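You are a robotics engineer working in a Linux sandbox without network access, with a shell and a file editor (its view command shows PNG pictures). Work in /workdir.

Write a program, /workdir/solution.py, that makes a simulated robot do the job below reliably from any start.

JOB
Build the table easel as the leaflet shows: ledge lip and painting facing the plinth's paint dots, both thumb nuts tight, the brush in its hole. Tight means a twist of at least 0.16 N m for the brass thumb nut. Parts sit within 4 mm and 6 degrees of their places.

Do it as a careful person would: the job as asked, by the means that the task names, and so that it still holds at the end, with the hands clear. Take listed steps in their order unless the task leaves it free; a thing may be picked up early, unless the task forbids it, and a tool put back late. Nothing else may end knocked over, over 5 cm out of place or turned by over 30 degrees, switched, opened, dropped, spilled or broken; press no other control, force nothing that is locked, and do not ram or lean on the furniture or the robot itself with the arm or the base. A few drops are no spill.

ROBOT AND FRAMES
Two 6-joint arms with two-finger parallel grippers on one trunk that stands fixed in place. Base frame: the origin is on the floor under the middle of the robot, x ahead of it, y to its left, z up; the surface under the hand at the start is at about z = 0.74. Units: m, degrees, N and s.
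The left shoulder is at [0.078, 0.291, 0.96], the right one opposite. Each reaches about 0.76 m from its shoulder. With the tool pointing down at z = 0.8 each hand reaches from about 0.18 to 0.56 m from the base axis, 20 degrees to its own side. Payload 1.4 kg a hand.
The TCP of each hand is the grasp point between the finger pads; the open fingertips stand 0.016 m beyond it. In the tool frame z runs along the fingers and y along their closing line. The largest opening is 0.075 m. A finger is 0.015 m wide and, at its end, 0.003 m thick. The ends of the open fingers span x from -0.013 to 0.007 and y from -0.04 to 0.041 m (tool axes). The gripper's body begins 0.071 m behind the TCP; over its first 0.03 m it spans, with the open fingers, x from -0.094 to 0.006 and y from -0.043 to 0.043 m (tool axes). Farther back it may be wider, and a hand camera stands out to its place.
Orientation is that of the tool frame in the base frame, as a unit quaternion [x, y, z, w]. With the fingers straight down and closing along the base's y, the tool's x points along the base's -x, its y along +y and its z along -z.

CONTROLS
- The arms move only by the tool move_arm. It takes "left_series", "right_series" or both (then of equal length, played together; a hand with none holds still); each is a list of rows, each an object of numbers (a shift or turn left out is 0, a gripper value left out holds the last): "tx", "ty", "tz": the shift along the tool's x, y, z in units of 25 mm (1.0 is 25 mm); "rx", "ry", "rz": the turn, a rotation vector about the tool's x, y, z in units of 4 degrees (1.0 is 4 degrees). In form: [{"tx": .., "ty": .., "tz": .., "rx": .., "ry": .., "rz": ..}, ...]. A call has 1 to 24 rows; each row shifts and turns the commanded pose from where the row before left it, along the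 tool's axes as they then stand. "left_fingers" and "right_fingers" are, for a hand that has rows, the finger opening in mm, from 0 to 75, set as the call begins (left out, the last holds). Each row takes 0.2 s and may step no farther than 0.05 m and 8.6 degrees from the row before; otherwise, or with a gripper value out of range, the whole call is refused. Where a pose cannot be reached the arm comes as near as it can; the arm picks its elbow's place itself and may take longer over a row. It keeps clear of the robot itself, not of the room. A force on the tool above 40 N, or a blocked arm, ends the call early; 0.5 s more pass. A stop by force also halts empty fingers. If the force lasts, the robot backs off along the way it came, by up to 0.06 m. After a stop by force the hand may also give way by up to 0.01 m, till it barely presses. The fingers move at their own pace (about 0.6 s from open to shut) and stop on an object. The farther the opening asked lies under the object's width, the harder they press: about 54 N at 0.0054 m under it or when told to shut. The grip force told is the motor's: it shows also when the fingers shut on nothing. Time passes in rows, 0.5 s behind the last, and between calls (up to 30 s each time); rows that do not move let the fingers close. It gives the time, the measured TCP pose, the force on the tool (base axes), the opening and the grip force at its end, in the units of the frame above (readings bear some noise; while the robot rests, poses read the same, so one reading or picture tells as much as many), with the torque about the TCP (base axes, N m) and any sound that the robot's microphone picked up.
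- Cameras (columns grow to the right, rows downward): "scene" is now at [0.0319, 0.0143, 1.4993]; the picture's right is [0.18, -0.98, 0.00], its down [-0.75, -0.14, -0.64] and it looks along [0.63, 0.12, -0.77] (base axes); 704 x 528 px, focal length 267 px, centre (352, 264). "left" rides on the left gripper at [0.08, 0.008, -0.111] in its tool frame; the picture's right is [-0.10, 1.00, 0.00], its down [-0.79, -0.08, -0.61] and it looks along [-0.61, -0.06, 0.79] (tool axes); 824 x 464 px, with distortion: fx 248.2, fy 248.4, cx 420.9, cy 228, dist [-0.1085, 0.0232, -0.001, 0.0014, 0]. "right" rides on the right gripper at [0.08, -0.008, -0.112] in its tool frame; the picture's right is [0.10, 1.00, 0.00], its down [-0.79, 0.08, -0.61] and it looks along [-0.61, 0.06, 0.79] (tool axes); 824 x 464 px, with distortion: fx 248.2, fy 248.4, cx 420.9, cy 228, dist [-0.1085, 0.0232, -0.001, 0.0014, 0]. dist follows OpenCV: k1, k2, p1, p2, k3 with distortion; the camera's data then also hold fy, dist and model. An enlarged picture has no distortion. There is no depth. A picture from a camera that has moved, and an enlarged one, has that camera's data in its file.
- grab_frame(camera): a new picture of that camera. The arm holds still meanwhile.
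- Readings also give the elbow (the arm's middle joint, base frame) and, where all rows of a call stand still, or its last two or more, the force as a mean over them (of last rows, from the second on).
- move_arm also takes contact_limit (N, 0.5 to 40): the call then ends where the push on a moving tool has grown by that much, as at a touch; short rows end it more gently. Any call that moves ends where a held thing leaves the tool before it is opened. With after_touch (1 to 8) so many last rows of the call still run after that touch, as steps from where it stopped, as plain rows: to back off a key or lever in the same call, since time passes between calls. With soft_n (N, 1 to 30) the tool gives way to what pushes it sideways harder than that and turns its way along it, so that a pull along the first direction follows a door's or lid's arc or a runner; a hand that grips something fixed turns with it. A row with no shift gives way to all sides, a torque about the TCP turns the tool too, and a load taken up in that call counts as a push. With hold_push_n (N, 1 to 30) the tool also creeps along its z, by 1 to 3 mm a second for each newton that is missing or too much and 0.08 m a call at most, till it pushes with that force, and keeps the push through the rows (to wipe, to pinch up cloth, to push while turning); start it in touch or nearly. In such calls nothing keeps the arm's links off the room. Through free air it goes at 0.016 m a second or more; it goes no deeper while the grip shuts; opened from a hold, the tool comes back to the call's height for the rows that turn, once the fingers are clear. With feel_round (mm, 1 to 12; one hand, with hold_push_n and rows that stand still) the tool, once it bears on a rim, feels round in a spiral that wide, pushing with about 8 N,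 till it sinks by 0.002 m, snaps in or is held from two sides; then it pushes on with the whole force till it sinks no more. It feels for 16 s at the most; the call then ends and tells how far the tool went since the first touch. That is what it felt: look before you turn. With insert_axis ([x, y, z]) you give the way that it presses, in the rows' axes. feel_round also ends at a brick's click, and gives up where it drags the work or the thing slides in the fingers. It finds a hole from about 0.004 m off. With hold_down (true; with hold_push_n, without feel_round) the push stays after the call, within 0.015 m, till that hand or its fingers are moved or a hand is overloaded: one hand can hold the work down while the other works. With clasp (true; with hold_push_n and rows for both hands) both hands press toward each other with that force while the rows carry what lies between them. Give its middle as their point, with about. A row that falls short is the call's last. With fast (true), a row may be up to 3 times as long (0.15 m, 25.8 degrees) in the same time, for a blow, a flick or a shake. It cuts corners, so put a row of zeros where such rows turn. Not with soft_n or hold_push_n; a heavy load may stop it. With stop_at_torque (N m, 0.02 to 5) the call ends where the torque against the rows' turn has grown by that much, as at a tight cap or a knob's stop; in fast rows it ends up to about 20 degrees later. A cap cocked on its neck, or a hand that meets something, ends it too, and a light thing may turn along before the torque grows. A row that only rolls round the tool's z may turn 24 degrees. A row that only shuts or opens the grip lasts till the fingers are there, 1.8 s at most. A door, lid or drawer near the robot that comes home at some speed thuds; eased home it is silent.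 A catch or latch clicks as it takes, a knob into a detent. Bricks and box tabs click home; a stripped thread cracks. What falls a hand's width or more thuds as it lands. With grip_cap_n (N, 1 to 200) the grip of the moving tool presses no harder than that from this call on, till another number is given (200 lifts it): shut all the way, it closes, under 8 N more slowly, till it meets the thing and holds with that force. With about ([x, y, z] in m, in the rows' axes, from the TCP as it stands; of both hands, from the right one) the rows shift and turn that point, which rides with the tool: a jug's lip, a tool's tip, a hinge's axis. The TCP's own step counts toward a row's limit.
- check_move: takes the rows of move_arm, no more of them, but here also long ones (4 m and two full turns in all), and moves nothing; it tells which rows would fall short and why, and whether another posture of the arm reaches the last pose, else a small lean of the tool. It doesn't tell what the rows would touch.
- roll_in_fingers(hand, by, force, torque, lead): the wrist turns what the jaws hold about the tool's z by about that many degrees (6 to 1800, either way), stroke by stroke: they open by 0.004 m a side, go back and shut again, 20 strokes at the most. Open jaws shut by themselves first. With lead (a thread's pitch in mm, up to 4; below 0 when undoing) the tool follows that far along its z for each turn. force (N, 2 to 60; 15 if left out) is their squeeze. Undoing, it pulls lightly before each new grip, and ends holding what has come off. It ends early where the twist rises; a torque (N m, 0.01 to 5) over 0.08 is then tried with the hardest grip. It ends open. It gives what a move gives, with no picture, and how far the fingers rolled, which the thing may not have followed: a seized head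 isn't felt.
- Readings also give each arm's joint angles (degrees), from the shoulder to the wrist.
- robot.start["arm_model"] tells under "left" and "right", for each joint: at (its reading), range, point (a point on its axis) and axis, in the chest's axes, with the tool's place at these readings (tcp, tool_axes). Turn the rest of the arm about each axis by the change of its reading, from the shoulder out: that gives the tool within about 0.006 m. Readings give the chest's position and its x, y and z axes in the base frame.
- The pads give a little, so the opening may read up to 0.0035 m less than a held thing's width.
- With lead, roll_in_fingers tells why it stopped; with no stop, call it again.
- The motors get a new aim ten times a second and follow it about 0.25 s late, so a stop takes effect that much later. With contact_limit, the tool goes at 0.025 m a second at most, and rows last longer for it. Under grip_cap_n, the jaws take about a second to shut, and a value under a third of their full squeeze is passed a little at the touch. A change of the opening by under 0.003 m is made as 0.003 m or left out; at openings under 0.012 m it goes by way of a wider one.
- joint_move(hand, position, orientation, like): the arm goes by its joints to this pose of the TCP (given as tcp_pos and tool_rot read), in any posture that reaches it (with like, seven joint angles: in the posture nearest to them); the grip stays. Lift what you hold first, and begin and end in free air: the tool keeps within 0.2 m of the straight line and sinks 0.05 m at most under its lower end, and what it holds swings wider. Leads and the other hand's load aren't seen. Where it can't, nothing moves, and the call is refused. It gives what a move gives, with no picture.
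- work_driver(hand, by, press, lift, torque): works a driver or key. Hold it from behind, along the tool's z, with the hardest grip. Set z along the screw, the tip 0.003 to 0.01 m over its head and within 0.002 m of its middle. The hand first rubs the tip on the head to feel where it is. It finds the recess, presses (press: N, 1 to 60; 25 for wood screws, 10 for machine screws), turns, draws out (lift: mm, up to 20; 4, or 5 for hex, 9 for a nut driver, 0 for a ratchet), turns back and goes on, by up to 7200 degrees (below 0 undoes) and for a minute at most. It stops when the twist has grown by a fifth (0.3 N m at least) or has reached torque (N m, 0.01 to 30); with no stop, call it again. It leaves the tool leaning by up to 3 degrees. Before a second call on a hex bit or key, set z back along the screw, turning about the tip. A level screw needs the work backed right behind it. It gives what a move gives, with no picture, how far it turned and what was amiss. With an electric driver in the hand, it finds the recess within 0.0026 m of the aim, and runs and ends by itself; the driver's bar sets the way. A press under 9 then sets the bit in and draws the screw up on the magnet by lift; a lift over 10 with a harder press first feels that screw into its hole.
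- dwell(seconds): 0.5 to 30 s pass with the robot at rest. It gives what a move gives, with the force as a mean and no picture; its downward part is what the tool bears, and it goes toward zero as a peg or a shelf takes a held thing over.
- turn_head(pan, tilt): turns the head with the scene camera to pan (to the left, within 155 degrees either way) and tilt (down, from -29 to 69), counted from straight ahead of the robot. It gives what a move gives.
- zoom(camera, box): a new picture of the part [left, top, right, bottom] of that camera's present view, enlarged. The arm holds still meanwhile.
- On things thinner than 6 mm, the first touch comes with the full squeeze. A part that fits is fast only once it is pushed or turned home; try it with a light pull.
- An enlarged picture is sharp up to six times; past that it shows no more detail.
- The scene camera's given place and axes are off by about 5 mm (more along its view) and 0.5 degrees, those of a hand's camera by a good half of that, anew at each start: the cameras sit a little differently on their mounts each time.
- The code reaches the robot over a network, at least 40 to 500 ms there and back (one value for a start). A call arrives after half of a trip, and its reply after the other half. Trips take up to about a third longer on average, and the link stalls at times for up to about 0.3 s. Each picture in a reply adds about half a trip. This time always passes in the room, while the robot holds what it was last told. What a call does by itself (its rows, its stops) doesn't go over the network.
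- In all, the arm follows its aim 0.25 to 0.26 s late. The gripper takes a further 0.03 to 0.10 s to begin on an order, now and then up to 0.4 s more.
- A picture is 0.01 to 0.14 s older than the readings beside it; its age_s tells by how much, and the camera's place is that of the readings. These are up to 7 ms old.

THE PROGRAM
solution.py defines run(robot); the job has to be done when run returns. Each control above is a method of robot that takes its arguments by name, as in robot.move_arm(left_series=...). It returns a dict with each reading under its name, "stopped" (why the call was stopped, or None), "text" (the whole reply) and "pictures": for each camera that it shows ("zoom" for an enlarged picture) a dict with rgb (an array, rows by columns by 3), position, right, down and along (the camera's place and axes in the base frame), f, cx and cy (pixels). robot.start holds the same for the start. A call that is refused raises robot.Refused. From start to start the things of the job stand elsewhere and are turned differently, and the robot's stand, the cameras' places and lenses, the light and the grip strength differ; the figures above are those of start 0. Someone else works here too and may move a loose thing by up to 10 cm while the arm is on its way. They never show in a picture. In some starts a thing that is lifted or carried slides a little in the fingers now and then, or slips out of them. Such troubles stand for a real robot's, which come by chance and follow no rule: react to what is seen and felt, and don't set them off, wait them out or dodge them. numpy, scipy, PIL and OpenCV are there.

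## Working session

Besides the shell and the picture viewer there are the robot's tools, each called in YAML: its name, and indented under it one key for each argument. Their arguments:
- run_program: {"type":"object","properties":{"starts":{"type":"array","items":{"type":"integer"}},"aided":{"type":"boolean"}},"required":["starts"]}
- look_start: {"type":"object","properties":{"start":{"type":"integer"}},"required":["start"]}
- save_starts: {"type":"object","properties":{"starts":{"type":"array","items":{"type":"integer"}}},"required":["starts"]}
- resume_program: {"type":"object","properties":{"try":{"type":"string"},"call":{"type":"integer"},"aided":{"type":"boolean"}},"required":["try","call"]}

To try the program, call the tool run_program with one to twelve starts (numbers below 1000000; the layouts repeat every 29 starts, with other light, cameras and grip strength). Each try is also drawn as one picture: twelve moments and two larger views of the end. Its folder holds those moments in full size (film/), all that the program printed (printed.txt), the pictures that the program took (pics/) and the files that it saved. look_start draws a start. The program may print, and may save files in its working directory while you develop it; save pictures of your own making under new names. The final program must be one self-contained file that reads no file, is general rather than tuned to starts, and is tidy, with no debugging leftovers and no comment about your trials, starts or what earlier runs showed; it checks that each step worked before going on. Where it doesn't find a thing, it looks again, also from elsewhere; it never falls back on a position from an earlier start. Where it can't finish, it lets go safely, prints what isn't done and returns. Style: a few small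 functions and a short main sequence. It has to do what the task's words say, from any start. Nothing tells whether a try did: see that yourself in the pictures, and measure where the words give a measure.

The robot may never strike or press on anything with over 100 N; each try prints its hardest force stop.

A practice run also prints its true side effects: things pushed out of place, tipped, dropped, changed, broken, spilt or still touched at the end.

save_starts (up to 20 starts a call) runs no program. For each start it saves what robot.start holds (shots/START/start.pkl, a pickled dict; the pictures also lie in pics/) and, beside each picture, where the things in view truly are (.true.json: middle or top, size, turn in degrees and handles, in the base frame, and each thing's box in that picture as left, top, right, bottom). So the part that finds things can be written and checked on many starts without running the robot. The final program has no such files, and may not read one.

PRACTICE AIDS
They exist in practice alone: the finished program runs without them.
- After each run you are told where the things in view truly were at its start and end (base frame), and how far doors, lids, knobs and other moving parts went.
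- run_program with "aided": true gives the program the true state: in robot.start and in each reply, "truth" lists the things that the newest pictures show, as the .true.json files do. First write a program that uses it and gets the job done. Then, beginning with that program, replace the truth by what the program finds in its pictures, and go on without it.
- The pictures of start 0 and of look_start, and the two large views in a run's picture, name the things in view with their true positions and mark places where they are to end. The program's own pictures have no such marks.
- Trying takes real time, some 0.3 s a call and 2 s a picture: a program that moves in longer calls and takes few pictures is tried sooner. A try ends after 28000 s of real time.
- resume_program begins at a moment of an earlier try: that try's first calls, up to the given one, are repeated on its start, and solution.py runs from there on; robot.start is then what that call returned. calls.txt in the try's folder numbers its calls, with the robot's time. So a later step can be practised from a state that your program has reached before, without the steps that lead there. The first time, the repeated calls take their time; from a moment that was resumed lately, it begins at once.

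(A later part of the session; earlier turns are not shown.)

```bash
cd /workdir; wc -l src/*.py; cat src/a_geometry.py src/b_shapes.py src/c_vision.py
```

```text
    92 src/a_geometry.py
   169 src/b_shapes.py
   171 src/c_vision.py
   221 src/d_world.py
   229 src/e_arm.py
   160 src/f_plan.py
   201 src/g_bench.py
   189 src/h_skills.py
   173 src/i_fit.py
   185 src/j_job.py
   129 src/z_debug.py
  1919 total
"""Builds the table easel.

Lengths are in mm and angles in degrees; a pose is a 4 x 4 matrix. The parts are found by fitting
their outlines to the pictures, and the same fits calibrate the soft arms against the plinth.
"""
import contextlib
import functools
import itertools

import cv2
import numpy as np
from numpy.linalg import inv, norm
from scipy.spatial import ConvexHull
from scipy.spatial.transform import Rotation

cv2.setNumThreads(1)
rng = np.random.default_rng(0)
UP = np.eye(4)


class Trouble(Exception):
    """A step did not work."""


class NoWay(Trouble):
    """A place cannot be reached without a collision."""


# ---------------------------------------------------------------- poses

def shift(x=0.0, y=0.0, z=0.0):
    x, y, z = np.broadcast_arrays(x, y, z)
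    T = np.zeros(x.shape + (4, 4)) + np.eye(4)
    T[..., 0, 3], T[..., 1, 3], T[..., 2, 3] = x, y, z
    return T


def turn(axis, angle):
    i, j = {'x': (1, 2), 'y': (2, 0), 'z': (0, 1)}[axis]
    a = np.radians(angle)
    T = np.zeros(np.shape(a) + (4, 4)) + np.eye(4)
    T[..., i, i] = T[..., j, j] = np.cos(a)
    T[..., j, i], T[..., i, j] = np.sin(a), -np.sin(a)
    return T


def pose(place, rotation):
    T = shift(*np.moveaxis(np.asarray(place, float), -1, 0))
    T[..., :3, :3] = rotation.as_matrix()
    return T


def twist(v):
    """The pose of a shift v[:3] and a rotation vector v[3:]."""
    v = np.array(v, float)
    return pose(v[..., :3], Rotation.from_rotvec(v[..., 3:], degrees=True))


def untwist(T):
    return np.concatenate([T[..., :3, 3], Rotation.from_matrix(T[..., :3, :3]).as_rotvec(degrees=True)], -1)


def apply(T, points):
    return points @ np.swapaxes(T[..., :3, :3], -1, -2) + T[..., None, :3, 3]


def between(A, B, steps):
    """Poses on the straight way from A (left out) to B."""
    return A @ twist(np.linspace(0, 1, steps + 1)[1:, None] * untwist(inv(A) @ B))


def products(*lists):
    """Every product of one pose from each list."""
    out = np.eye(4)[None]
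    for poses in lists:
        out = (out[:, None] @ np.reshape(poses, (1, -1, 4, 4))).reshape(-1, 4, 4)
    return out


def pointing(heading, tilt):
    """Tool orientations: fingers down, then swung by tilt toward the heading."""
    return products(turn('z', heading), turn('y', 180 - np.asarray(tilt, float)))


def yaw(T):
    return np.degrees(np.arctan2(T[1, 0] - T[0, 1], T[0, 0] + T[1, 1]))


def lean(T):
    return np.degrees(np.arccos(np.clip(T[..., 2, 2], -1, 1)))


# ---------------------------------------------------------------- shapes

def some(items, count):
    return items[np.linspace(0, len(items) - 1, min(count, len(items))).astype(int)]


def square(x, y, half_x, half_y=None):
    return np.array([[-1, -1], [1, -1], [1, 1], [-1, 1]]) * [half_x, half_y or half_x] + [x, y]


def circle(x, y, radius, corners=24):
    a = np.arange(corners) * 2 * np.pi / corners
    return np.c_[np.cos(a), np.sin(a)] * radius + [x, y]


def level(outline, *heights):
    return np.vstack([np.c_[outline, np.full(len(outline), z)] for z in heights])


def box(x, y, z):
    return np.array(list(itertools.product(x, y, z)), float)


class Shape:
    """Convex solids with points along their edges, and spots whose colour is known."""

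    def __init__(self, spacing=3.0):
        self.spacing, self.solids, self.corners = spacing, [], np.zeros((0, 3))
        self.edges = np.zeros((0, 5, 3))  # point, direction, the normals of both faces, number of the feature
        self.features = 0
        self.spots, self.spot_colours = np.zeros((0, 2, 3)), np.zeros(0, int)  # point and normal

    def _edge(self, a, b, normals):
        count = max(1, round(norm(b - a) / self.spacing))
        rows = [[a + (b - a) * (i + 0.5) / count, (b - a) / norm(b - a), *normals, [self.features] * 3]
                for i in range(count)]
        self.edges = np.concatenate([self.edges, rows])

    def paint(self, points, normal, colour):
        if colour:
            self.spots = np.concatenate([self.spots, [[p, normal] for p in points]])
            self.spot_colours = np.r_[self.spot_colours, [COLOURS.index(colour)] * len(points)]
        return self

    def solid(self, corners, colour=None):
        hull, self.features = ConvexHull(corners), self.features + 1
        normals = hull.equations[:, :3]
        self.solids.append(np.unique(hull.equations.round(5), axis=0))
        for i, (triangle, neighbours) in enumerate(zip(hull.simplices, hull.neighbors)):
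            for k, j in enumerate(neighbours):
                if j > i and normals[i] @ normals[j] < 0.9999:
                    self._edge(*corners[np.delete(triangle, k)], normals[[i, j]])
            a, b, c = corners[triangle]
            count = int(norm(np.cross(b - a, c - a)) / (16 * self.spacing ** 2) + rng.random())
            if count:
                self.paint(rng.dirichlet([2, 2, 2], count) @ [a, b, c], normals[i], colour)
        self.planes = np.vstack(self.solids)
        self.firsts = np.cumsum([0] + [len(s) for s in self.solids[:-1]])
        thinned = np.unique((self.edges[:, 0] / max(5, self.spacing)).round(), axis=0, return_index=True)[1]
        self.corners = np.vstack([self.corners, corners])
        self.points = np.vstack([some(self.corners, 80), self.edges[thinned, 0]])
        self.low, self.high = self.corners.min(0), self.corners.max(0)
        return self

    def mark(self, outline, z, colour='dark', facing=1):
        """A hole, groove or dot in a level face."""
        ring, normal = level(outline, z), np.array([0, 0, facing])
        self.features += 1
        for a, b in zip(ring, np.roll(ring, -1, 0)):
            self._edge(a, b, [normal, normal])
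        keep = ~np.all((self.spots[:, 0] > ring.min(0) - 1) & (self.spots[:, 0] < ring.max(0) + 1), 1)
        self.spots, self.spot_colours = self.spots[keep], self.spot_colours[keep]
        inner = ring[::max(1, len(ring) // 4)]
        self.paint(ring.mean(0) + 0.35 * (inner - ring.mean(0)), normal, colour)
        return self

    def distance(self, points):
        """About how far points lie outside the shape (below 0: inside)."""
        heights = points @ self.planes[:, :3].T + self.planes[:, 3]
        return np.maximum.reduceat(heights, self.firsts, -1).min(-1)

    def hides(self, eye, points, grow):
        """Whether the shape, grown a little, stands between the eye and each point."""
        here = points @ self.planes[:, :3].T + self.planes[:, 3] - grow
        there = self.planes[:, :3] @ eye + self.planes[:, 3] - grow
        crossing = here / (here - there + 1e-9)
        enters = np.maximum.reduceat(np.where(here > 0, np.where(there > 0, 2, crossing), 0), self.firsts, 1)
        leaves = np.minimum.reduceat(np.where((there > 0) & (here <= 0), crossing, 1), self.firsts, 1)
        return ((enters < leaves) & (leaves < 1)).any(1)


COLOURS = ['dark', 'wood', 'walnut', 'brass', 'green', 'red', 'board']
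TABLE = 740.0
POST_X, POST_Y, BRUSH_HOLE = 25.0, 85.0, (-45.0, -85.0)


def plinth_shape():
    shape = Shape(4).solid(box((-70, 70), (-110, 110), (-25.5, 0)), 'wood').mark(circle(*BRUSH_HOLE, 6.65, 16), 0)
    for y in (-POST_Y, POST_Y):
        shape.mark(square(POST_X, y, 8.3), 0)
    for i, colour in enumerate(['red', 'green', None, None, None, None]):
        shape.mark(circle(-43.5 - 2.3 * (i % 2), 76.7 - 21.7 * i, 7.9, 12), 0, colour)
    return shape


def bar_shape(x, half_height, hole, colour):
    shape = Shape().solid(box(x, (-108, 108), (0.4 - half_height, half_height)), colour)
    for y in (-POST_Y, POST_Y):
        shape.mark(hole + [0, y], half_height).mark(hole + [0, y], -half_height, facing=-1)
    return shape


def board_shape(x, y, *fittings):
    """A board whose middle lies at x, y from the canvas or brush that stands on it."""
    shape = Shape(6).solid(box((x - 160, x + 160), (y - 130, y + 130), (0.5, 8)), 'board')
    for corners in fittings:
        shape.solid(corners + [x, y, 0], 'wood')
    return shape


def lathe(shape, colour, *profile, corners=16):
    """Adds a round solid, given as pairs of height and radius."""
    return shape.solid(np.vstack([level(circle(0, 0, r, corners), z) for z, r in profile]), colour)


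@functools.cache
def hand_shape(opening):
    """Fingers, body, motor and camera, in the tool frame."""
    shape = Shape(7)
    for side in (-1, 1):
        sections = [((-2, 6), 3, 16), ((-16, 7), 7, 0), ((-88, 7), 30, -58)]
        rings = [box(x, side * (opening / 2 + np.array([0, thick])), [z]) for x, thick, z in sections]
        shape.solid(np.vstack(rings[:2])).solid(np.vstack(rings[1:]))
    wide = max(45, opening / 2 + 35)
    shape.solid(box((-94, 7), (-wide, wide), (-101, -58))).solid(level(circle(-44, 0, 35, 8), -200, -101))
    return shape.solid(box((-10, 90), (-14, 14), (-140, -126))).solid(box((79, 105), (-21, 21), (-140, -112)))


LINKS = [Shape(20).solid(box((-42, 42), (-48, 48), (-30, 300))),
         Shape(14).solid(np.vstack([box((-95, 40), (-42, 42), [-30]), box((-95, -25), (-38, 38), [275])])),
         Shape(14).solid(box((-36, 36), (-42, 42), (0, 105)))]
SHAPES = {
    'plinth': plinth_shape(),
    'upright': lathe(Shape().solid(np.vstack([level(square(0, 0, 6), -102.7, 81), level(square(0, 0, 8), -100.3, 78.6)]),
                                   'wood'), None, (81, 3), (102.5, 3), corners=12),
    'spacer': Shape(2).solid(level(square(0, 0, 14.85), -11.5, 12), 'walnut')
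    .mark(square(0, 0, 8.6), 12).mark(square(0, 0, 8.6), -12, facing=-1),
    'ledge': bar_shape((-37.2, 16), 8, square(0, 0, 8.6), 'wood').mark(square(0, 0, 6.6, 66), 8, None)
    .solid(box((-37.5, -33.5), (-108, 108), (8, 12))),
    'canvas': Shape().solid(box((-6, 6), (-65, 65), (-50, 50))).paint(box([-6], (-18, 0, 18), (-8, 4)), [-1, 0, 0], 'red'),
    'clamp bar': bar_shape((-16, 16), 8, square(0, 0, 8.6), 'walnut').mark(square(0, 0, 6.6, 66), -8, None, -1),
    'rail': bar_shape((-12, 12), 5, circle(0, 0, 3.65, 12), 'wood'),
    'nut': lathe(lathe(Shape(2), 'brass', (-2.5, 13.1), (-1.5, 13.65), (6.4, 13.65), (7.5, 13.1), corners=24),
                 'brass', (-7.5, 7.8), (-2.5, 7.8)).mark(circle(0, 0, 3.25, 16), 7.5),
    'brush': lathe(lathe(lathe(Shape(4), 'green', (-67.5, 6), (0, 5.8), (25.5, 5)), None, (25.5, 5), (43, 4.7)),
                   None, (43, 4.7), (52, 5), (67, 2)),
    'bar board': board_shape(-131, 0, box((-130, 87), (-60, -50), (8, 16)), box((-130, 87), (50, 60), (8, 16)),
                             box((116, 145), (-75, 75), (8, 22))),
    'upright board': board_shape(-120, 60, box((-100, 0), (-50, -40), (8, 16)), box((-100, 0), (50, 60), (8, 16)),
                                 box((100, 140), (-80, -40), (8, 30)), box((118, 122), (18, 22), (8, 18)),
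                                 box((118, 122), (88, 92), (8, 18))),
    'room': Shape(500).solid(box((-400, 1200), (-1500, 1500), (-200, 0)))
    .solid(box((-900, 1200), (-900, -680), (0, 1000))),
    'deck': Shape(20).solid(box((-100, 157), (-460, 460), (800, 895))).solid(level(circle(65, 300, 70, 8), 895, 1010))
    .solid(level(circle(65, -300, 70, 8), 895, 1010)),
    'leaflet': Shape(10).solid(np.vstack([box((-96, 96), (-210, 210), [2]), box([36], (-210, 210), [265])])),
}


# ---------------------------------------------------------------- pictures

def ramp(value, low, high):
    return np.clip((value - low) / (high - low), 0, 1)


def colour_maps(rgb):
    """How well each pixel agrees with each of the COLOURS."""
    r, g, b = np.moveaxis(np.log(cv2.GaussianBlur(rgb.astype(np.float32), (0, 0), 0.7) + 6), -1, 0)
    bright = np.exp(np.maximum(r, g))
    warm, yellow = r - g, g - b
    glare = 0.6 * ramp(np.exp(r), 245, 255)
    return [ramp(bright, 105, 55),
            np.maximum(glare, ramp(r - b, 0.02, 0.12) * ramp(warm, -0.08, -0.02) * ramp(warm, 0.4, 0.3)
                       * ramp(yellow, 0.8, 0.55) * ramp(bright, 55, 85)),
            ramp(warm, 0.14, 0.22) * ramp(warm, 0.8, 0.6) * ramp(yellow - warm, 0.15, 0.02) * ramp(bright, 20, 35),
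            np.maximum(glare, ramp(yellow, 0.4, 0.7) * ramp(warm, -0.15, -0.05) * ramp(warm, 0.5, 0.38)
                       * ramp(bright, 45, 70)),
            ramp(warm, -0.3, -0.5) * ramp(yellow, 0.2, 0.4),
            ramp(warm, 0.5, 0.8) * ramp(yellow, 0.5, 0.3) * ramp(bright, 45, 70),
            ramp(yellow, 0.05, -0.02) * ramp(abs(warm), 0.18, 0.1) * ramp(bright, 45, 70) * ramp(bright, 250, 230)]


class Lens:
    """Where points in a camera's frame fall in its picture."""

    def __init__(self, picture):
        self.focal = np.array([picture['f'], picture.get('fy', picture['f'])])
        self.centre, self.size = np.array([picture['cx'], picture['cy']]), np.array(picture['rgb'].shape[1::-1])
        self.distortion = picture.get('dist')

    def pixels(self, points):
        depth = np.maximum(points[..., 2], 1)
        x, y = points[..., 0] / depth, points[..., 1] / depth
        if self.distortion is not None:
            k1, k2, p1, p2 = self.distortion[:4]
            r = x * x + y * y
            gain = 1 + k1 * r + k2 * r * r
            x, y = x * gain + 2 * p1 * x * y + p2 * (r + 2 * x * x), y * gain + p1 * (r + 2 * y * y) + 2 * p2 * x * y
        return np.stack([x, y], -1) * self.focal + self.centre

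    def holds(self, pixels, border=3):
        return ((pixels > border) & (pixels < self.size - 1 - border)).all(-1)

    def box(self, points):
        """A part of the picture that holds the points and shows them no finer than the shapes are modelled."""
        pixels, scale = np.clip(self.pixels(points), 0, self.size), self.focal[0] / np.median(abs(points[:, 2]))
        low, high = pixels.min(0) - 8 - 10 * scale, pixels.max(0) + 8 + 10 * scale
        half = self.size / 2 * np.clip(max(*(high - low) / self.size, scale / 2.4), 1 / 6, 1)
        middle = np.clip((low + high) / 2, half, self.size - half)
        return np.r_[middle - half, middle + half].round().astype(int).tolist()


class View(Lens):
    """A picture, prepared for matching shapes against it. Poses here are in the camera's frame."""

    def __init__(self, picture, camera):
        super().__init__(picture)
        self.camera, rgb = camera, np.ascontiguousarray(picture['rgb'])
        self.lab = cv2.GaussianBlur(cv2.cvtColor(rgb, cv2.COLOR_RGB2LAB).astype(np.float32), (0, 0), 0.7)
        gx, gy = (cv2.Sobel(self.lab, -1, i, 1 - i, scale=1 / 8) for i in (1, 0))
        xx, yy, xy = (np.einsum('ijk,ijk->ij', a, b) for a, b in ((gx, gx), (gy, gy), (gx, gy)))
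        strength = xx + yy + 6 ** 2
        self.burnt = cv2.erode(np.uint8(rgb.min(-1) > 235), np.ones((3, 3), np.uint8))
        self.maps = [np.dstack([(yy - xx) / strength, -2 * xy / strength, *colour_maps(rgb)])]
        for _ in range(5):
            self.maps.append(cv2.pyrDown(self.maps[-1]) * np.float32([1.5] * 2 + [1] * len(COLOURS)))

    def sample(self, pixels, channel, blur=0):
        maps = self.maps[blur]
        x, y = (np.clip(pixels[..., i] / 2 ** blur + 0.5, 0, maps.shape[1 - i] - 1).astype(int) for i in (0, 1))
        return maps[y, x, channel] * self.holds(pixels, 0)

    def overexposed(self, points):
        x, y = np.clip(self.pixels(points) + 0.5, 0, self.size - 1).astype(int).T
        return self.burnt[y, x] > 0

    def outline(self, edges, T):
        """Where the edge points fall, and which way the edges run there."""
        pixels = self.pixels(apply(T, edges[:, 0]))
        along = self.pixels(apply(T, edges[:, 0] + 0.1 * edges[:, 1])) - pixels
        return pixels, along / (norm(along, axis=-1, keepdims=True) + 1e-9)

    def colour_score(self, spots, colours, T, blur=0):
        seen, score = facing(spots[:, 0], spots[:, 1], T), 0
        found = self.sample(self.pixels(apply(T, spots[:, 0])), colours + 2, blur) * seen
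        for colour in set(colours):
            own = colours == colour
            score = score + found[..., own].sum(-1) / (seen[..., own].sum(-1) + 0.1) / len(set(colours))
        return score

    def edge_score(self, edges, T, blur):
        (pixels, along), seen = self.outline(edges, T), showing(edges, T)
        x, y = along[..., 0], along[..., 1]
        agreement = self.sample(pixels, 0, blur) * (x * x - y * y) + self.sample(pixels, 1, blur) * 2 * x * y
        return (agreement * seen).sum(-1) / (seen.sum(-1) + 1)

    def misses(self, edges, T, window):
        """How far each edge point lies off the nearest edge in the picture; how a twist or a swelling changes that."""
        pixels, along = self.outline(edges, T)
        across, steps = along[:, ::-1] * [1, -1], np.arange(-window - 1, window + 1.1, 0.5)
        swollen = edges[:, 0] + 0.01 * (edges[:, 2] + edges[:, 3]) * ((edges[:, 2] * edges[:, 3]).sum(1) < 0.9999)[:, None]
        nudged = self.pixels(np.vstack([apply(T @ twist(np.eye(6) * 0.01), edges[:, 0]), [apply(T, swollen)]]))
        slopes = ((nudged - pixels) * across).sum(-1).T / 0.01
        profile = 0
        for side in (-1, 0, 1):
            grid = np.float32((pixels + side * along)[:, None] + steps[:, None] * across[:, None])
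            profile = profile + cv2.remap(self.lab, grid, None, cv2.INTER_CUBIC, borderMode=cv2.BORDER_REPLICATE) / 3
        contrast = norm(profile[:, 2:] - profile[:, :-2], axis=-1)
        before, here, after, steps = contrast[:, :-2], contrast[:, 1:-1], contrast[:, 2:], steps[2:-2]
        merit = here ** 0.5 * (here >= before) * (here > after) * (here > 2.5) / (1 + (steps / window) ** 2)
        best = np.arange(len(edges)), merit.argmax(1)
        peak = steps[best[1]] + 0.25 * (before - after)[best] / ((before - 2 * here + after)[best] - 1e-6)
        return np.where(merit[best] > 0, peak, 99), slopes


def facing(points, normals, T):
    eye = inv(T)[..., :3, 3]
    return eye @ normals.T > (points * normals).sum(-1)


def showing(edges, T):
    """Edges that show: creases on a face toward the camera, and the outline of round bodies."""
    one, other = (facing(edges[:, 0], edges[:, i], T) for i in (2, 3))
    bend = (edges[:, 2] * edges[:, 3]).sum(-1)
    return (one ^ other) | one & other & ((bend < 0.8) | (bend > 0.9999))


def fit(view, shape, T, spread, in_sight):
    """Fits the shape near T. Gives its pose, that pose's covariance and a score from 0 to 1."""
    def visible(T):
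        edges = shape.edges[showing(shape.edges, T)]
        return some(edges[in_sight(T, edges[:, 0])], 400)

    edges, middle, cloud = visible(T), np.zeros(6), spread
    if len(edges) < 15:
        return T, spread, 0
    slopes = view.misses(edges, T, 1)[1][:, :6]
    spots = some(np.flatnonzero(in_sight(T, shape.spots[:, 0])), 60)
    edges = some(shape.edges[in_sight(T, shape.edges[:, 0], False)], 600)
    edges = some(edges[showing(edges, T @ twist(rng.multivariate_normal(middle, spread, 8))).any(0)], 130)
    for _ in range(14):
        width = np.sqrt(np.mean((slopes @ cloud * slopes).sum(1)))
        if width < 0.8:
            break
        blur, tries = int(np.clip(np.log2(width) - 0.3, 0, 5)), rng.multivariate_normal(middle, cloud, 200)
        poses = T @ twist(tries)
        scores = view.edge_score(edges, poses, blur) - 0.004 * (tries @ inv(spread) * tries).sum(1)
        scores += 0.5 * view.colour_score(shape.spots[spots], shape.spot_colours[spots], poses, max(blur - 1, 0))
        best = tries[np.argsort(-scores)[:16]]
        middle, cloud = best[:8].mean(0), 0.35 * cloud + 0.65 * np.cov(best.T)
    swelling = np.diag([0] * 6 + [np.hypot(0.1, 0.3 * T[2, 3] / view.focal[0]) ** -2])
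    start, T, prior = T, T @ twist(middle), np.pad(inv(spread) / 4, (0, 1)) + swelling
    for window in (4, 3, 2, 1.5):
        edges = visible(T) if window > 2 else edges
        if len(edges) < 15:
            return T, spread, 0
        (misses, slopes), step, back = view.misses(edges, T, window), np.zeros(7), np.r_[untwist(inv(T) @ start), 0]
        for _ in range(4):
            weights = min(2, 100 / len(edges)) / (1 + ((misses - slopes @ step) / (window / 3)) ** 2) ** 2
            information = slopes.T * weights @ slopes
            step = np.linalg.solve(information + prior, slopes.T @ (weights * misses) + prior @ back)
        T = T @ twist(step[:6])
    hits, features = abs(misses - slopes @ step) < 0.8, edges[:, 4, 0].astype(int)
    due = np.where(hits | ~view.overexposed(apply(T, edges[:, 0])), 1, 0.1)
    expected = inv(np.linalg.cholesky(slopes.T * due @ slopes + 20 * prior))
    weakest = np.linalg.eigvalsh(expected @ (slopes.T * hits @ slopes + 20 * prior) @ expected.T)[0]
    share = np.average(hits, weights=due * np.bincount(features)[features] ** -0.5)
    return T, inv(information + swelling + 1e-5 * np.eye(7))[:6, :6], (2 * share + weakest) / 3
```

```bash
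cd /workdir; cat src/d_world.py src/e_arm.py
```

```text
# ---------------------------------------------------------------- what is where

class Belief:
    """The small errors of every pose and calibration, estimated together as in a Kalman filter."""

    def __init__(self):
        self.x, self.P, self.table_front = np.zeros(0), np.zeros((0, 0)), 100.0

    def claim(self, count):
        self.x, self.P = np.pad(self.x, (0, count)), np.pad(self.P, (0, count))
        return np.arange(len(self.x) - count, len(self.x))

    def fade(self, slots, keep, covariance):
        self.x[slots] *= keep
        self.P[slots] *= keep
        self.P[:, slots] *= keep
        self.P[np.ix_(slots, slots)] += covariance

    def predict(self, camera, thing):
        """The thing's pose in the camera, and how it depends on the errors."""
        states = self.x + np.eye(len(self.x) + 1, len(self.x), -1) * 1e-3
        poses = inv(camera.pose(states)) @ thing.pose(states)
        return poses[0], untwist(inv(poses[0]) @ poses[1:]).T / 1e-3

    def update(self, camera, thing, seen, noise, fixed):
        """Takes in a sighting, unless it is too unlikely. The fixed errors stay as they are."""
        start = self.x.copy()
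        for _ in range(3):
            expected, H = self.predict(camera, thing)
            surprise = untwist(inv(expected) @ seen) + H @ (self.x - start)
            weight = inv(H @ self.P @ H.T + noise)
            gain = self.P @ H.T @ weight
            gain[fixed] = 0
            self.x = start + gain @ surprise
        if surprise @ weight @ surprise > 45:
            self.x = start
            return False
        rest = np.eye(len(start)) - gain @ H
        self.P = rest @ self.P @ rest.T + gain @ noise @ gain.T
        return True


belief = Belief()


def spread(sigma, axes=UP):
    """The covariance of a twist in the given axes, from its deviations along their parent's axes."""
    back = np.kron(np.eye(2), axes[:3, :3].T)
    return back * np.square(sigma) @ back.T


class Thing:
    """A part or a camera. It stands on the table or rides on a parent: an arm or the plinth."""

    def __init__(self, kind):
        self.kind, self.shape, self.slots = kind, SHAPES.get(kind), belief.claim(6)
        self.base, self.parent, self.seat, self.known = shift(450, 100, TABLE), None, None, False

    def own(self, state=None):
        return self.base @ twist((belief.x if state is None else state)[..., self.slots])

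    def pose(self, state=None):
        return self.parent.pose(state) @ self.own(state) if self.parent else self.own(state)

    def put(self, T, sigma, parent=None):
        self.parent, self.base, self.known = parent, inv(parent.pose()) @ T if parent else T, True
        belief.fade(self.slots, 0, spread(sigma, self.base))
        return self

    def lose(self):
        self.put(self.pose(), np.zeros(6))
        self.known, self.seat = False, None

    def loosen(self, sigma):
        belief.fade(self.slots, 1, spread(sigma, self.base))


def sight_test(view, camera, shape, bodies):
    """A test of whether points of the shape are in the picture and clear of the bodies (shapes with poses)."""
    camera = camera.pose()

    def in_sight(T, points, own=True):
        clear = view.holds(view.pixels(apply(T, points))) & (apply(T, points)[:, 2] > 10)
        for other, place, grow in [(shape, camera @ T, -0.3)] * own + bodies:
            there = inv(place) @ camera
            clear[clear] = ~other.hides(there[:3, 3], apply(there @ T, points[clear]), grow)
        return clear
    return in_sight


def guesses(view, shape, rest, centre, reach, bodies):
    """Likely poses, with scores, of a shape that lies as in rest but anywhere within reach of centre."""
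    to_camera, radius = inv(view.camera.pose()), norm(shape.high - shape.low) / 2
    spots, colours = apply(rest, shape.spots[:, 0]), shape.spot_colours
    upward = np.flatnonzero(shape.spots[:, 1] @ rest[2, :3] > -0.5)
    main, key = np.bincount(colours[upward]).argmax(), colours[upward].min()
    keys = upward[colours[upward] == key]
    keys = keys[spots[keys, 2] > np.sort(spots[keys, 2])[-6:][0] - 1]
    grid = np.stack(np.meshgrid(*[np.arange(-reach, reach, 2.0) + c for c in centre[:2]], spots[keys, 2].mean()), -1)
    grid = grid[grid[..., 0] > belief.table_front]
    grid = grid[view.sample(view.pixels(apply(to_camera, grid)), key + 2) > 0.3]
    around = view.pixels(apply(to_camera, grid[:, None] + level(circle(0, 0, 12 if key != main else 7, 8), 0)))
    edgy = np.hypot(view.sample(around, 0, 1), view.sample(around, 1, 1)).max(1) > 0.4
    grid = rng.permutation(grid[edgy & (view.sample(around, main + 2).mean(1) > 0.25)])[:3000]
    grid = grid[sight_test(view, view.camera, shape, bodies)(to_camera, grid, False)]
    if not len(grid):
        return []
    count = min(len(grid) * int(radius / 2), 20000)
    poses = (shift(*np.resize(grid, (count, 3)).T[:2]) @ turn('z', rng.uniform(0, 360, count))
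             @ shift(*-spots[rng.choice(keys, count)].T[:2]) @ rest)
    edges = shape.edges[(shape.edges[:, 2:4] @ rest[2, :3]).max(1) > -0.5]
    edges = some(edges[showing(edges, to_camera @ some(poses, 6)).any(0)], 48)
    chosen = np.concatenate([some(upward[colours[upward] == c], 12) for c in set(colours[upward])])
    coarse = np.log2(view.focal[0] / np.median(apply(to_camera, grid)[:, 2]) * min(radius / 6, 6))
    for stage, step in enumerate((9, 4.5, 2, 0)):
        blur = int(np.clip(coarse - 0.6 * stage + 0.5, 0, 5))
        scores = view.colour_score(shape.spots[chosen], colours[chosen], to_camera @ poses, max(blur - 2, 0))
        poses, scores = (a[np.argsort(-scores)[:1500]] for a in (poses, scores))
        scores = 0.5 * scores + view.edge_score(edges, to_camera @ poses, blur) - taken(view, shape, poses, bodies)
        order = np.argsort(-scores)
        cells = np.c_[poses[order, :2, 3] / max(8, radius / 4), poses[order, :2, :2].reshape(-1, 4) * 2].round()
        best = order[np.sort(np.unique(cells, axis=0, return_index=True)[1])[:20 - 5 * stage]]
        if not step:
            return list(zip(scores[best], poses[best]))
        poses = np.repeat(poses[best], 60, 0)
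        jitter = rng.normal(0, step, (len(poses), 4)) * [1, 1, 0.5, min(60 / radius, 2)] * rng.random((len(poses), 1))
        poses[:, :3, :3] = (turn('z', jitter[:, 3]) @ poses)[:, :3, :3]
        poses[:, :3, 3] += jitter[:, :3]


def taken(view, shape, poses, bodies):
    """Whether what the picture shows at each pose belongs to a part that is known already."""
    eye, filled = view.camera.pose()[:3, 3], np.zeros(len(poses), bool)
    for other, T, _ in bodies:
        near = norm(poses[:, :3, 3] - T[:3, 3], axis=1) < norm(other.high) + 40
        if other in PART_SHAPES and near.any():
            points = apply(poses[near], 0.7 * some(shape.edges, 9)[:, 0]).reshape(-1, 3)
            points += 30 * (points - eye) / norm(points - eye, axis=1, keepdims=True)
            covered = other.hides(apply(inv(T), eye[None])[0], apply(inv(T), points), 1)
            filled[near] |= covered.reshape(-1, 9).mean(1) > 0.7
    return filled


def sighting(view, thing, T, covariance, bodies):
    """Fits the thing near T, a pose in the camera. Gives a score from 0 to 1, the pose and its noise."""
    shape, in_sight = thing.shape, sight_test(view, view.camera, thing.shape, bodies)
    seen, noise, score = fit(view, shape, T, covariance, in_sight)
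    shown = in_sight(seen, shape.spots[:, 0]) & facing(shape.spots[:, 0], shape.spots[:, 1], seen)
    if shown.sum() > 3:
        score = 0.75 * score + 0.25 * view.colour_score(shape.spots[shown], shape.spot_colours[shown], seen)
    size = norm(shape.high - shape.low)
    ray = np.r_[inv(seen)[:3, 3], 0, 0, 0] * (0.002 + 0.1 / size)
    return score, seen, noise + np.outer(ray, ray) + spread([0.1] * 3 + [0.03 + 12 / size] * 3)


def heading_of(T, rest):
    """By how much the rest is turned about the vertical to match T."""
    if lean(rest) % 180 < 1:
        return yaw(T @ inv(rest))
    return np.degrees(np.arctan2(T[1, 2], T[0, 2]) - np.arctan2(rest[1, 2], rest[0, 2]))


def grounded(shape, T, eye, bodies):
    """The pose T, moved along the line of sight till the shape rests on the table or on what stands there."""
    below = [(other, P) for other, P, _ in bodies if other in SHAPES.values()]
    if shape is SHAPES['plinth'] or not any(other in BOARDS for other, _ in below):
        return T
    low, high = np.sort(apply(T, shape.corners)[:, 2])[[0, -1]]
    levels = TABLE + np.arange(0, 9 if high - low > 80 else 47, 2)
    poses = shift(*np.outer(T[:3, 3] - eye, (levels - low) / (T[2, 3] - eye[2]))) @ T
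    middle, half = (shape.high + shape.low) / 2, (shape.high - shape.low) / 2
    soles = apply(poses, middle + (some(shape.points, 150) - middle) * np.maximum(1 - 9 / half, 0))
    soles[..., 2] = levels[:, None] + 1
    free = np.all([other.distance(apply(inv(P), soles)).min(1) > 0 for other, P in below], 0)
    return poses[free.argmax() if free.any() else -1]


def search(thing, views, centre, reach, bodies, enough=0.55):
    """Looks for the thing within reach of centre, and puts it where it matches best. Gives the score."""
    def laid(T, view, rest):
        T = shift(*T[:3, 3]) @ turn('z', heading_of(T, rest)) @ shift(*-rest[:3, 3]) @ rest
        eye = view.camera.pose()[:3, 3]
        return grounded(shape, shift(*(T[:3, 3] - eye) * (rest[2, 3] - T[2, 3]) / (T[2, 3] - eye[2])) @ T, eye, bodies)

    def match(T, view, rest):
        camera, T = view.camera.pose(), laid(T, view, rest)
        score, seen, noise = sighting(view, thing, inv(camera) @ T, spread([4, 4, 4, tip, tip, 3], T), bodies)
        edges = shape.edges[showing(shape.edges, seen)]
        shown = sight_test(view, view.camera, shape, bodies)(seen, edges[:, 0], False).mean()
        whole = view.holds(view.pixels(apply(seen, edges[:, 0]))).all()
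        score *= min(1, 0.6 + 0.6 * shown) * (0.8 + 0.2 * whole) * ~taken(view, shape, camera @ seen[None], bodies)[0]
        return score, camera @ seen, view, rest, noise

    shape, (drop, tip) = thing.shape, WOBBLE.get(thing.kind, (5, 5))
    rests = [shift(z=TABLE + height) @ way for way, height in RESTS[thing.kind]]
    found = [(*guess, view, rest) for view in views for rest in rests
             for guess in guesses(view, shape, rest, centre, reach, bodies)]
    matches = [match(*guess[1:]) for guess in sorted(found, key=lambda guess: -guess[0])[:4 + 2 * len(rests)]]
    if not matches:
        return 0
    _, T, view, rest, _ = max(matches, key=lambda m: m[0])
    matches += [match(T @ twin, view, rest) for twin in TWINS.get(thing.kind, [])]
    score, T, view, rest, noise = max(matches, key=lambda m: m[0])
    if score > enough:
        spin = 0 if thing.kind in ROUND and lean(rest) < 1 else 10
        thing.put(laid(T, view, rest), [30, 30, drop, tip, tip, spin])
        belief.update(view.camera, thing, inv(view.camera.pose()) @ T, noise, view.camera.slots)
    return score


ON_SIDE = turn('x', 90)
RESTS = {'plinth': [(UP, 26)], 'canvas': [(UP, 58)], 'brush': [(ON_SIDE, 8), (UP, 75.5)], 'ledge': [(UP, 24)],
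         'clamp bar': [(UP, 24)], 'rail': [(UP, 21)], 'upright': [(ON_SIDE, 24)], 'spacer': [(UP, 16), (ON_SIDE, 19)],
         'nut': [(UP, 10), (turn('x', 50), 14)]}
WOBBLE = {'plinth': (0.01, 0.01), 'canvas': (1, 1), 'brush': (2, 1), 'spacer': (4, 10), 'nut': (4, 12), 'upright': (2, 0.7)}
TWINS = {'upright': [shift(z=-22) @ turn('y', 180), UP], 'ledge': [turn('z', 180), shift(-21) @ turn('z', 180)]}
ROUND, BOARDS = ('nut', 'brush'), [SHAPES['bar board'], SHAPES['upright board']]
SUPPORTS = BOARDS + [SHAPES['room'], SHAPES['plinth']]
PART_SHAPES = [SHAPES[kind] for kind in RESTS if kind != 'plinth']


# ---------------------------------------------------------------- arms

LIMITS = np.array([[-148, -88, 2, -88, 2, -118], [173, 118, 175, 88, 178, 118]], float)
UPPER_ARM, FOREARM, WRIST, HAND = 264.0, np.array([-60.0, 0, 245]), 74.0, np.array([44, 0, 166.4])
STIFFNESS = np.array([80, 80, 80, 10, 10, 10]) * 1000 * np.radians(1) ** 2
LAG = np.array([0.35, 0.65, 0.6, 0.6, 0.3, 0.35])  # how far friction holds a moving joint behind its aim
ROW_UNITS = np.array([25] * 3 + [4] * 3)
WRIST_SHIFT = np.array([[4.2, 0, -0.77], [0, 2.9, 0], [0, -0.77, 0]])  # what the arm makes up for a degree's wrist error


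def frames(side, q):
    """Upper arm, forearm, wrist and tool at joint angles q, seen from the shoulder."""
    upper = turn('z', side * q[..., 0]) @ shift(20) @ turn('y', q[..., 1])
    fore = upper @ shift(z=UPPER_ARM) @ turn('y', q[..., 2])
    wrist = fore @ shift(*FOREARM) @ turn('y', q[..., 3])
    hand = wrist @ shift(z=WRIST) @ turn('x', side * (q[..., 4] - 90)) @ turn('z', side * q[..., 5])
    return [upper, fore, wrist, hand @ shift(*HAND)]


def joint_angles(side, T):
    """The joint angles for tool poses T, seen from the shoulder. Out of reach, the elbow's angle is too small."""
    x, y, z = np.moveaxis(T[..., :3, 3] - T[..., :3, :3] @ HAND, -1, 0)
    azimuth, fore, bend = np.arctan2(y, x), norm(FOREARM), np.arctan2(-FOREARM[0], FOREARM[2])
    M = turn('z', -np.degrees(azimuth)) @ T
    pitch = np.arctan2(M[..., 0, 2], M[..., 2, 2]) % (2 * np.pi)
    r, z = np.hypot(x, y) - 20 - WRIST * np.sin(pitch), z - WRIST * np.cos(pitch)
    stretch = (r * r + z * z - UPPER_ARM ** 2 - fore ** 2) / (2 * UPPER_ARM * fore)
    elbow = np.arccos(np.clip(stretch, -1, 1))
    shoulder = np.arctan2(r, z) - np.arctan2(fore * np.sin(elbow), UPPER_ARM + fore * np.cos(elbow))
    swing, roll = -np.arcsin(np.clip(M[..., 1, 2], -1, 1)), np.arctan2(M[..., 1, 0], M[..., 1, 1])
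    return np.degrees(np.stack([side * azimuth, shoulder, elbow + bend, pitch - shoulder - elbow - bend,
                                side * swing + np.pi / 2, side * roll], -1))


def margin(q):
    """How many degrees the joints keep from their ends, and the arm from being stretched out or folded up."""
    elbow = np.minimum(q[..., 2] - 28, 158 - q[..., 2] - 0.45 * q[..., 3])
    return np.minimum(np.minimum(q - LIMITS[0], LIMITS[1] - q).min(-1), elbow)


def weight_on_joints(q):
    upper, fore, hand = np.moveaxis(np.sin(np.radians(np.cumsum(q[..., 1:4], -1) - [0, 14, 0])), -1, 0)
    wrist = hand * (0.08 + 0.065 * np.sin(np.radians(q[..., 4])))
    return np.stack([0 * wrist, wrist + 0.45 * fore + 0.87 * upper, wrist + 0.45 * fore, wrist, 0 * wrist, 0 * wrist], -1)


def joint_response(side, q):
    """How many degrees the joints turn for each mm that the tool is shifted, damped near the stretched arm."""
    upper, fore, wrist, tool = frames(side, q)
    hinges = np.stack([upper * 0 + UP, upper, fore, wrist] + [tool @ shift(*-HAND)] * 2, -3)
    axes = np.stack([side * hinges[..., 0, :3, 2], upper[..., :3, 1], fore[..., :3, 1], wrist[..., :3, 1],
                     side * wrist[..., :3, 0], side * tool[..., :3, 2]], -2)
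    moves = np.concatenate([np.cross(axes, tool[..., None, :3, 3] - hinges[..., :3, 3]) / 1000, axes], -1)
    return np.degrees(np.linalg.solve(moves @ np.swapaxes(moves, -1, -2) + 0.018 ** 2 * np.eye(6), moves[..., :3])) / 1000


def camera_pose(picture):
    axes = np.transpose([picture['right'], picture['down'], picture['along']])
    return pose(np.multiply(picture['position'], 1000), Rotation.from_matrix(axes))


class Arm:
    """An arm whose true pose differs from its readings by errors that the belief learns."""

    def __init__(self, robot, name):
        self.robot, self.name, self.side = robot, name, 1 if name == 'right' else -1
        self.shoulder, self.slots = shift(60, -300 * self.side, 960), belief.claim(24)
        self.reply, self.held, self.opening, self.droop = robot.start, None, 75, np.zeros(6)
        self.aim = self.reading()
        self.q = joint_angles(self.side, self.aim)
        self.mount = inv(self.shoulder @ self.aim) @ camera_pose(robot.start['pictures'][name])
        self.camera = Thing(name)
        self.forget()

    def forget(self):
        shoulder, joints, sag, offset, passing = [2] * 3 + [0.6] * 3, [0.4] * 3 + [4, 2, 2.5], [0.7] * 3, [2] * 3, [0.12] * 6
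        belief.fade(self.slots, 0, np.diag(np.square(shoulder + joints + sag + offset + passing)))
        self.camera.put(self.pose() @ self.mount, [2.5, 2.5, 4, 0.3, 0.3, 0.3], self)

    def reading(self):
        place, quaternion = self.reply[self.name + '_tcp_pos'], self.reply[self.name + '_tool_rot']
        return inv(self.shoulder) @ pose(np.multiply(place, 1000), Rotation.from_quat(quaternion))

    def width(self):
        return self.reply[self.name + '_width'] * 1000

    def torque(self):
        """The twist about the vertical with which the tool is held back when it turns clockwise."""
        return self.reply[self.name + '_moment'][2]

    def _errors(self, q, state=None):
        """The shoulder's true pose, the errors of the joints, and the shift of the tool that is part of them."""
        e = (belief.x if state is None else state)[..., self.slots]
        sag = weight_on_joints(q) * e[..., [12, 12, 13, 14, 14, 14]]
        offset = e[..., 9:12] @ WRIST_SHIFT * [1, self.side, 1] + e[..., 15:18]
        bent = (joint_response(self.side, q) @ offset[..., None])[..., 0]
        return self.shoulder @ twist(e[..., :6]), e[..., 6:12] + e[..., 18:] + sag + bent, offset

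    def links(self, q, state=None):
        shoulder, offsets, _ = self._errors(q, state)
        return [shoulder @ T for T in frames(self.side, q + offsets)]

    def pose(self, state=None):
        return self.links(self.q, state)[-1]

    def solve(self, T):
        """The joint readings at which the tool truly stands at T, and their margin."""
        shoulder, _, offset = self._errors(self.q)
        wanted, back = np.reshape(inv(shoulder) @ T, (-1, 4, 4)), shift(*-offset)
        plain = joint_angles(self.side, back @ wanted)
        q = plain - belief.x[self.slots[6:12]]
        room, left = margin(q), np.flatnonzero(margin(q) > -12)
        for _ in range(8):
            true = q[left] + self._errors(q[left])[1]
            got = frames(self.side, true)[-1]
            miss = norm((got - wanted[left])[:, :3] * [100, 100, 100, 1], axis=(1, 2))
            room[left] = np.minimum(np.minimum(margin(q[left]), margin(true)), 30 - 20 * miss)
            q[left] += np.clip(plain[left] - joint_angles(self.side, back @ got), -8, 8)
            left = left[(miss > 0.3) & (margin(q[left]) > -8)]
            if not len(left):
                break
        return q.reshape(T.shape[:-2] + (6,)), room.reshape(T.shape[:-2])

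    def bodies(self, q, opening=None):
        """The arm's shapes with their poses at joint readings q, without what it holds."""
        opening = self.opening if opening is None else opening
        return list(zip(LINKS + [hand_shape(round(opening))], self.links(q)))

    def note(self, q):
        keep = np.exp(-norm(q - self.q) / 40)
        belief.fade(self.slots[18:], keep, np.eye(6) * 0.12 ** 2 * (1 - keep ** 2))
        self.q = q

    def call(self, aim, rows, **options):
        self.reply = self.robot.move_arm(**{self.name + '_series': rows}, **options)
        self.note(np.array(self.reply[self.name + '_joint angles'])[[0, 1, 3, 4, 5, 6]])
        stop = self.reply['stopped']
        if not stop and norm((self.reading() - aim)[:3, 3]) > 15:
            stop = next((f'is {key[key.index("out of reach"):]}' for key in self.reply if 'out of reach' in key), None)
        self.aim, self.droop = (self.reading(), np.zeros(6)) if stop else (aim, self.droop)
        if stop and 'torque grew' not in stop:
            raise (Trouble if self.reply['stopped'] else NoWay)(f'the {self.name} arm {stop}')

    def bends(self, path):
        """How many degrees the joints' errors change from step to step. They follow at about one degree a row."""
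        return abs(np.diff(self._errors(path)[1], axis=0)).max(1)

    def send(self, path, **options):
        """Aims the joints at each entry of path in turn."""
        aims, tools = [self.aim], frames(self.side, path)[-1]
        tools[:, :3, :3] = twist(self.droop)[:3, :3] @ tools[:, :3, :3]
        for aim, bend in zip(shift(*self.droop[:3]) @ tools, self.bends(np.vstack([self.q, path]))):
            move = untwist(inv(aims[-1]) @ aim)
            aims.extend(between(aims[-1], aim, int(max(norm(move[:3]) / 48, norm(move[3:]) / 8.3, bend)) + 1))
        for part in np.array_split(aims[1:], (len(aims) + 22) // 24):
            reached, rows = self.aim, []
            for aim in part:
                row = (untwist(inv(reached) @ aim) / ROW_UNITS).round(2)
                reached = reached @ twist(row * ROW_UNITS)
                rows.append(dict(zip(('tx', 'ty', 'tz', 'rx', 'ry', 'rz'), row.tolist())))
            self.call(reached, rows, **options)
            if self.reply['stopped']:
                break

    def trace(self, path, force=(0, 0, 0), tip=UP, **options):
        """Goes through the joint angles, aiming ahead by the friction and by the force that the tip is to exert."""
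        tips = (frames(self.side, path[:, None] + np.eye(7, 6, -1) * 0.01)[-1] @ tip)[..., :3, 3]
        give = ((tips[:, 1:] - tips[:, :1]) / 0.01 * np.reshape(force, (-1, 1, 3))).sum(-1) / STIFFNESS
        aims = path + give + LAG * np.tanh(np.diff(np.vstack([self.q, path]), axis=0) / 0.08)
        self.send(np.vstack([aims, aims[-1]]), **options)

    def follow(self, corners, step=36, **options):
        """Goes by straight lines in the joints, at most step mm a row, easing in and out."""
        corners = np.vstack([self.q, corners])
        fine = np.vstack([np.linspace(a, b, 200 // len(corners) + 2) for a, b in zip(corners, corners[1:])])
        tools = frames(self.side, fine)[-1]
        moves = untwist(inv(tools[:-1]) @ tools[1:])
        rows = np.max([norm(moves[:, :3], axis=1) / step, norm(moves[:, 3:], axis=1) / 7, self.bends(fine) / 0.85], 0)
        way = np.r_[0, np.cumsum(rows)]
        pace = np.r_[0.5, np.ones(int(way[-1])), 0.5]
        marks = np.cumsum(pace) / pace.sum() * way[-1]
        self.trace(np.transpose([np.interp(marks, way, joint) for joint in fine.T]), **options)

    def joints(self, poses):
        q, room = self.solve(poses)
        if room.min() < -2:
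            raise Trouble(f'out of reach of the {self.name} arm')
        return q

    def line(self, T, step=15, **options):
        """Goes straight to T."""
        self.follow(self.joints(between(self.pose(), T, 8)), step, **options)

    def travel(self, corners, step):
        """Goes through free air, and learns how far the arm comes to rest from its aim."""
        self.follow(corners, step)
        lack = (frames(self.side, corners[-1])[-1] - self.reading())[:3, 3]
        self.droop = np.r_[self.droop[:3] + 0.4 * lack, 0, 0, 0]

    def settle(self, T, within=0.9, weights=(1, 1, 0.3), tip=UP):
        """Comes down on T afresh till friction leaves the tip, a pose in the tool, close to its place."""
        def miss():
            return norm(((self.pose() - T) @ tip)[:3, 3] * weights)

        before, most = self.droop, np.repeat([7, 1.5], 3)
        for _ in range(5):
            if miss() < within:
                break
            self.trace(self.joints(shift(z=np.array([5.0, 10, 8, 5, 2, 0])) @ T))
            got = self.pose()
            lack = np.r_[(T - got)[:3, 3], untwist(T @ inv(got))[3:]]
            self.droop = np.clip(self.droop + 0.6 * lack, before - most, before + most)
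            if norm(lack[:3]) > 14 or norm(lack[3:]) > 2.2:
                break
        if miss() > within + 4:  # something is in the way
            self.droop = before

    def relax(self):
        """Stops pushing on whatever the tool touches."""
        self.trace(self.q[None])

    def fingers(self, opening, force=200.0):
        self.call(self.aim, [{}], grip_cap_n=force, **{self.name + '_fingers': float(opening)})
        self.opening = max(opening, self.width())

    def grips(self, width):
        return abs(self.width() - width) < 4
```

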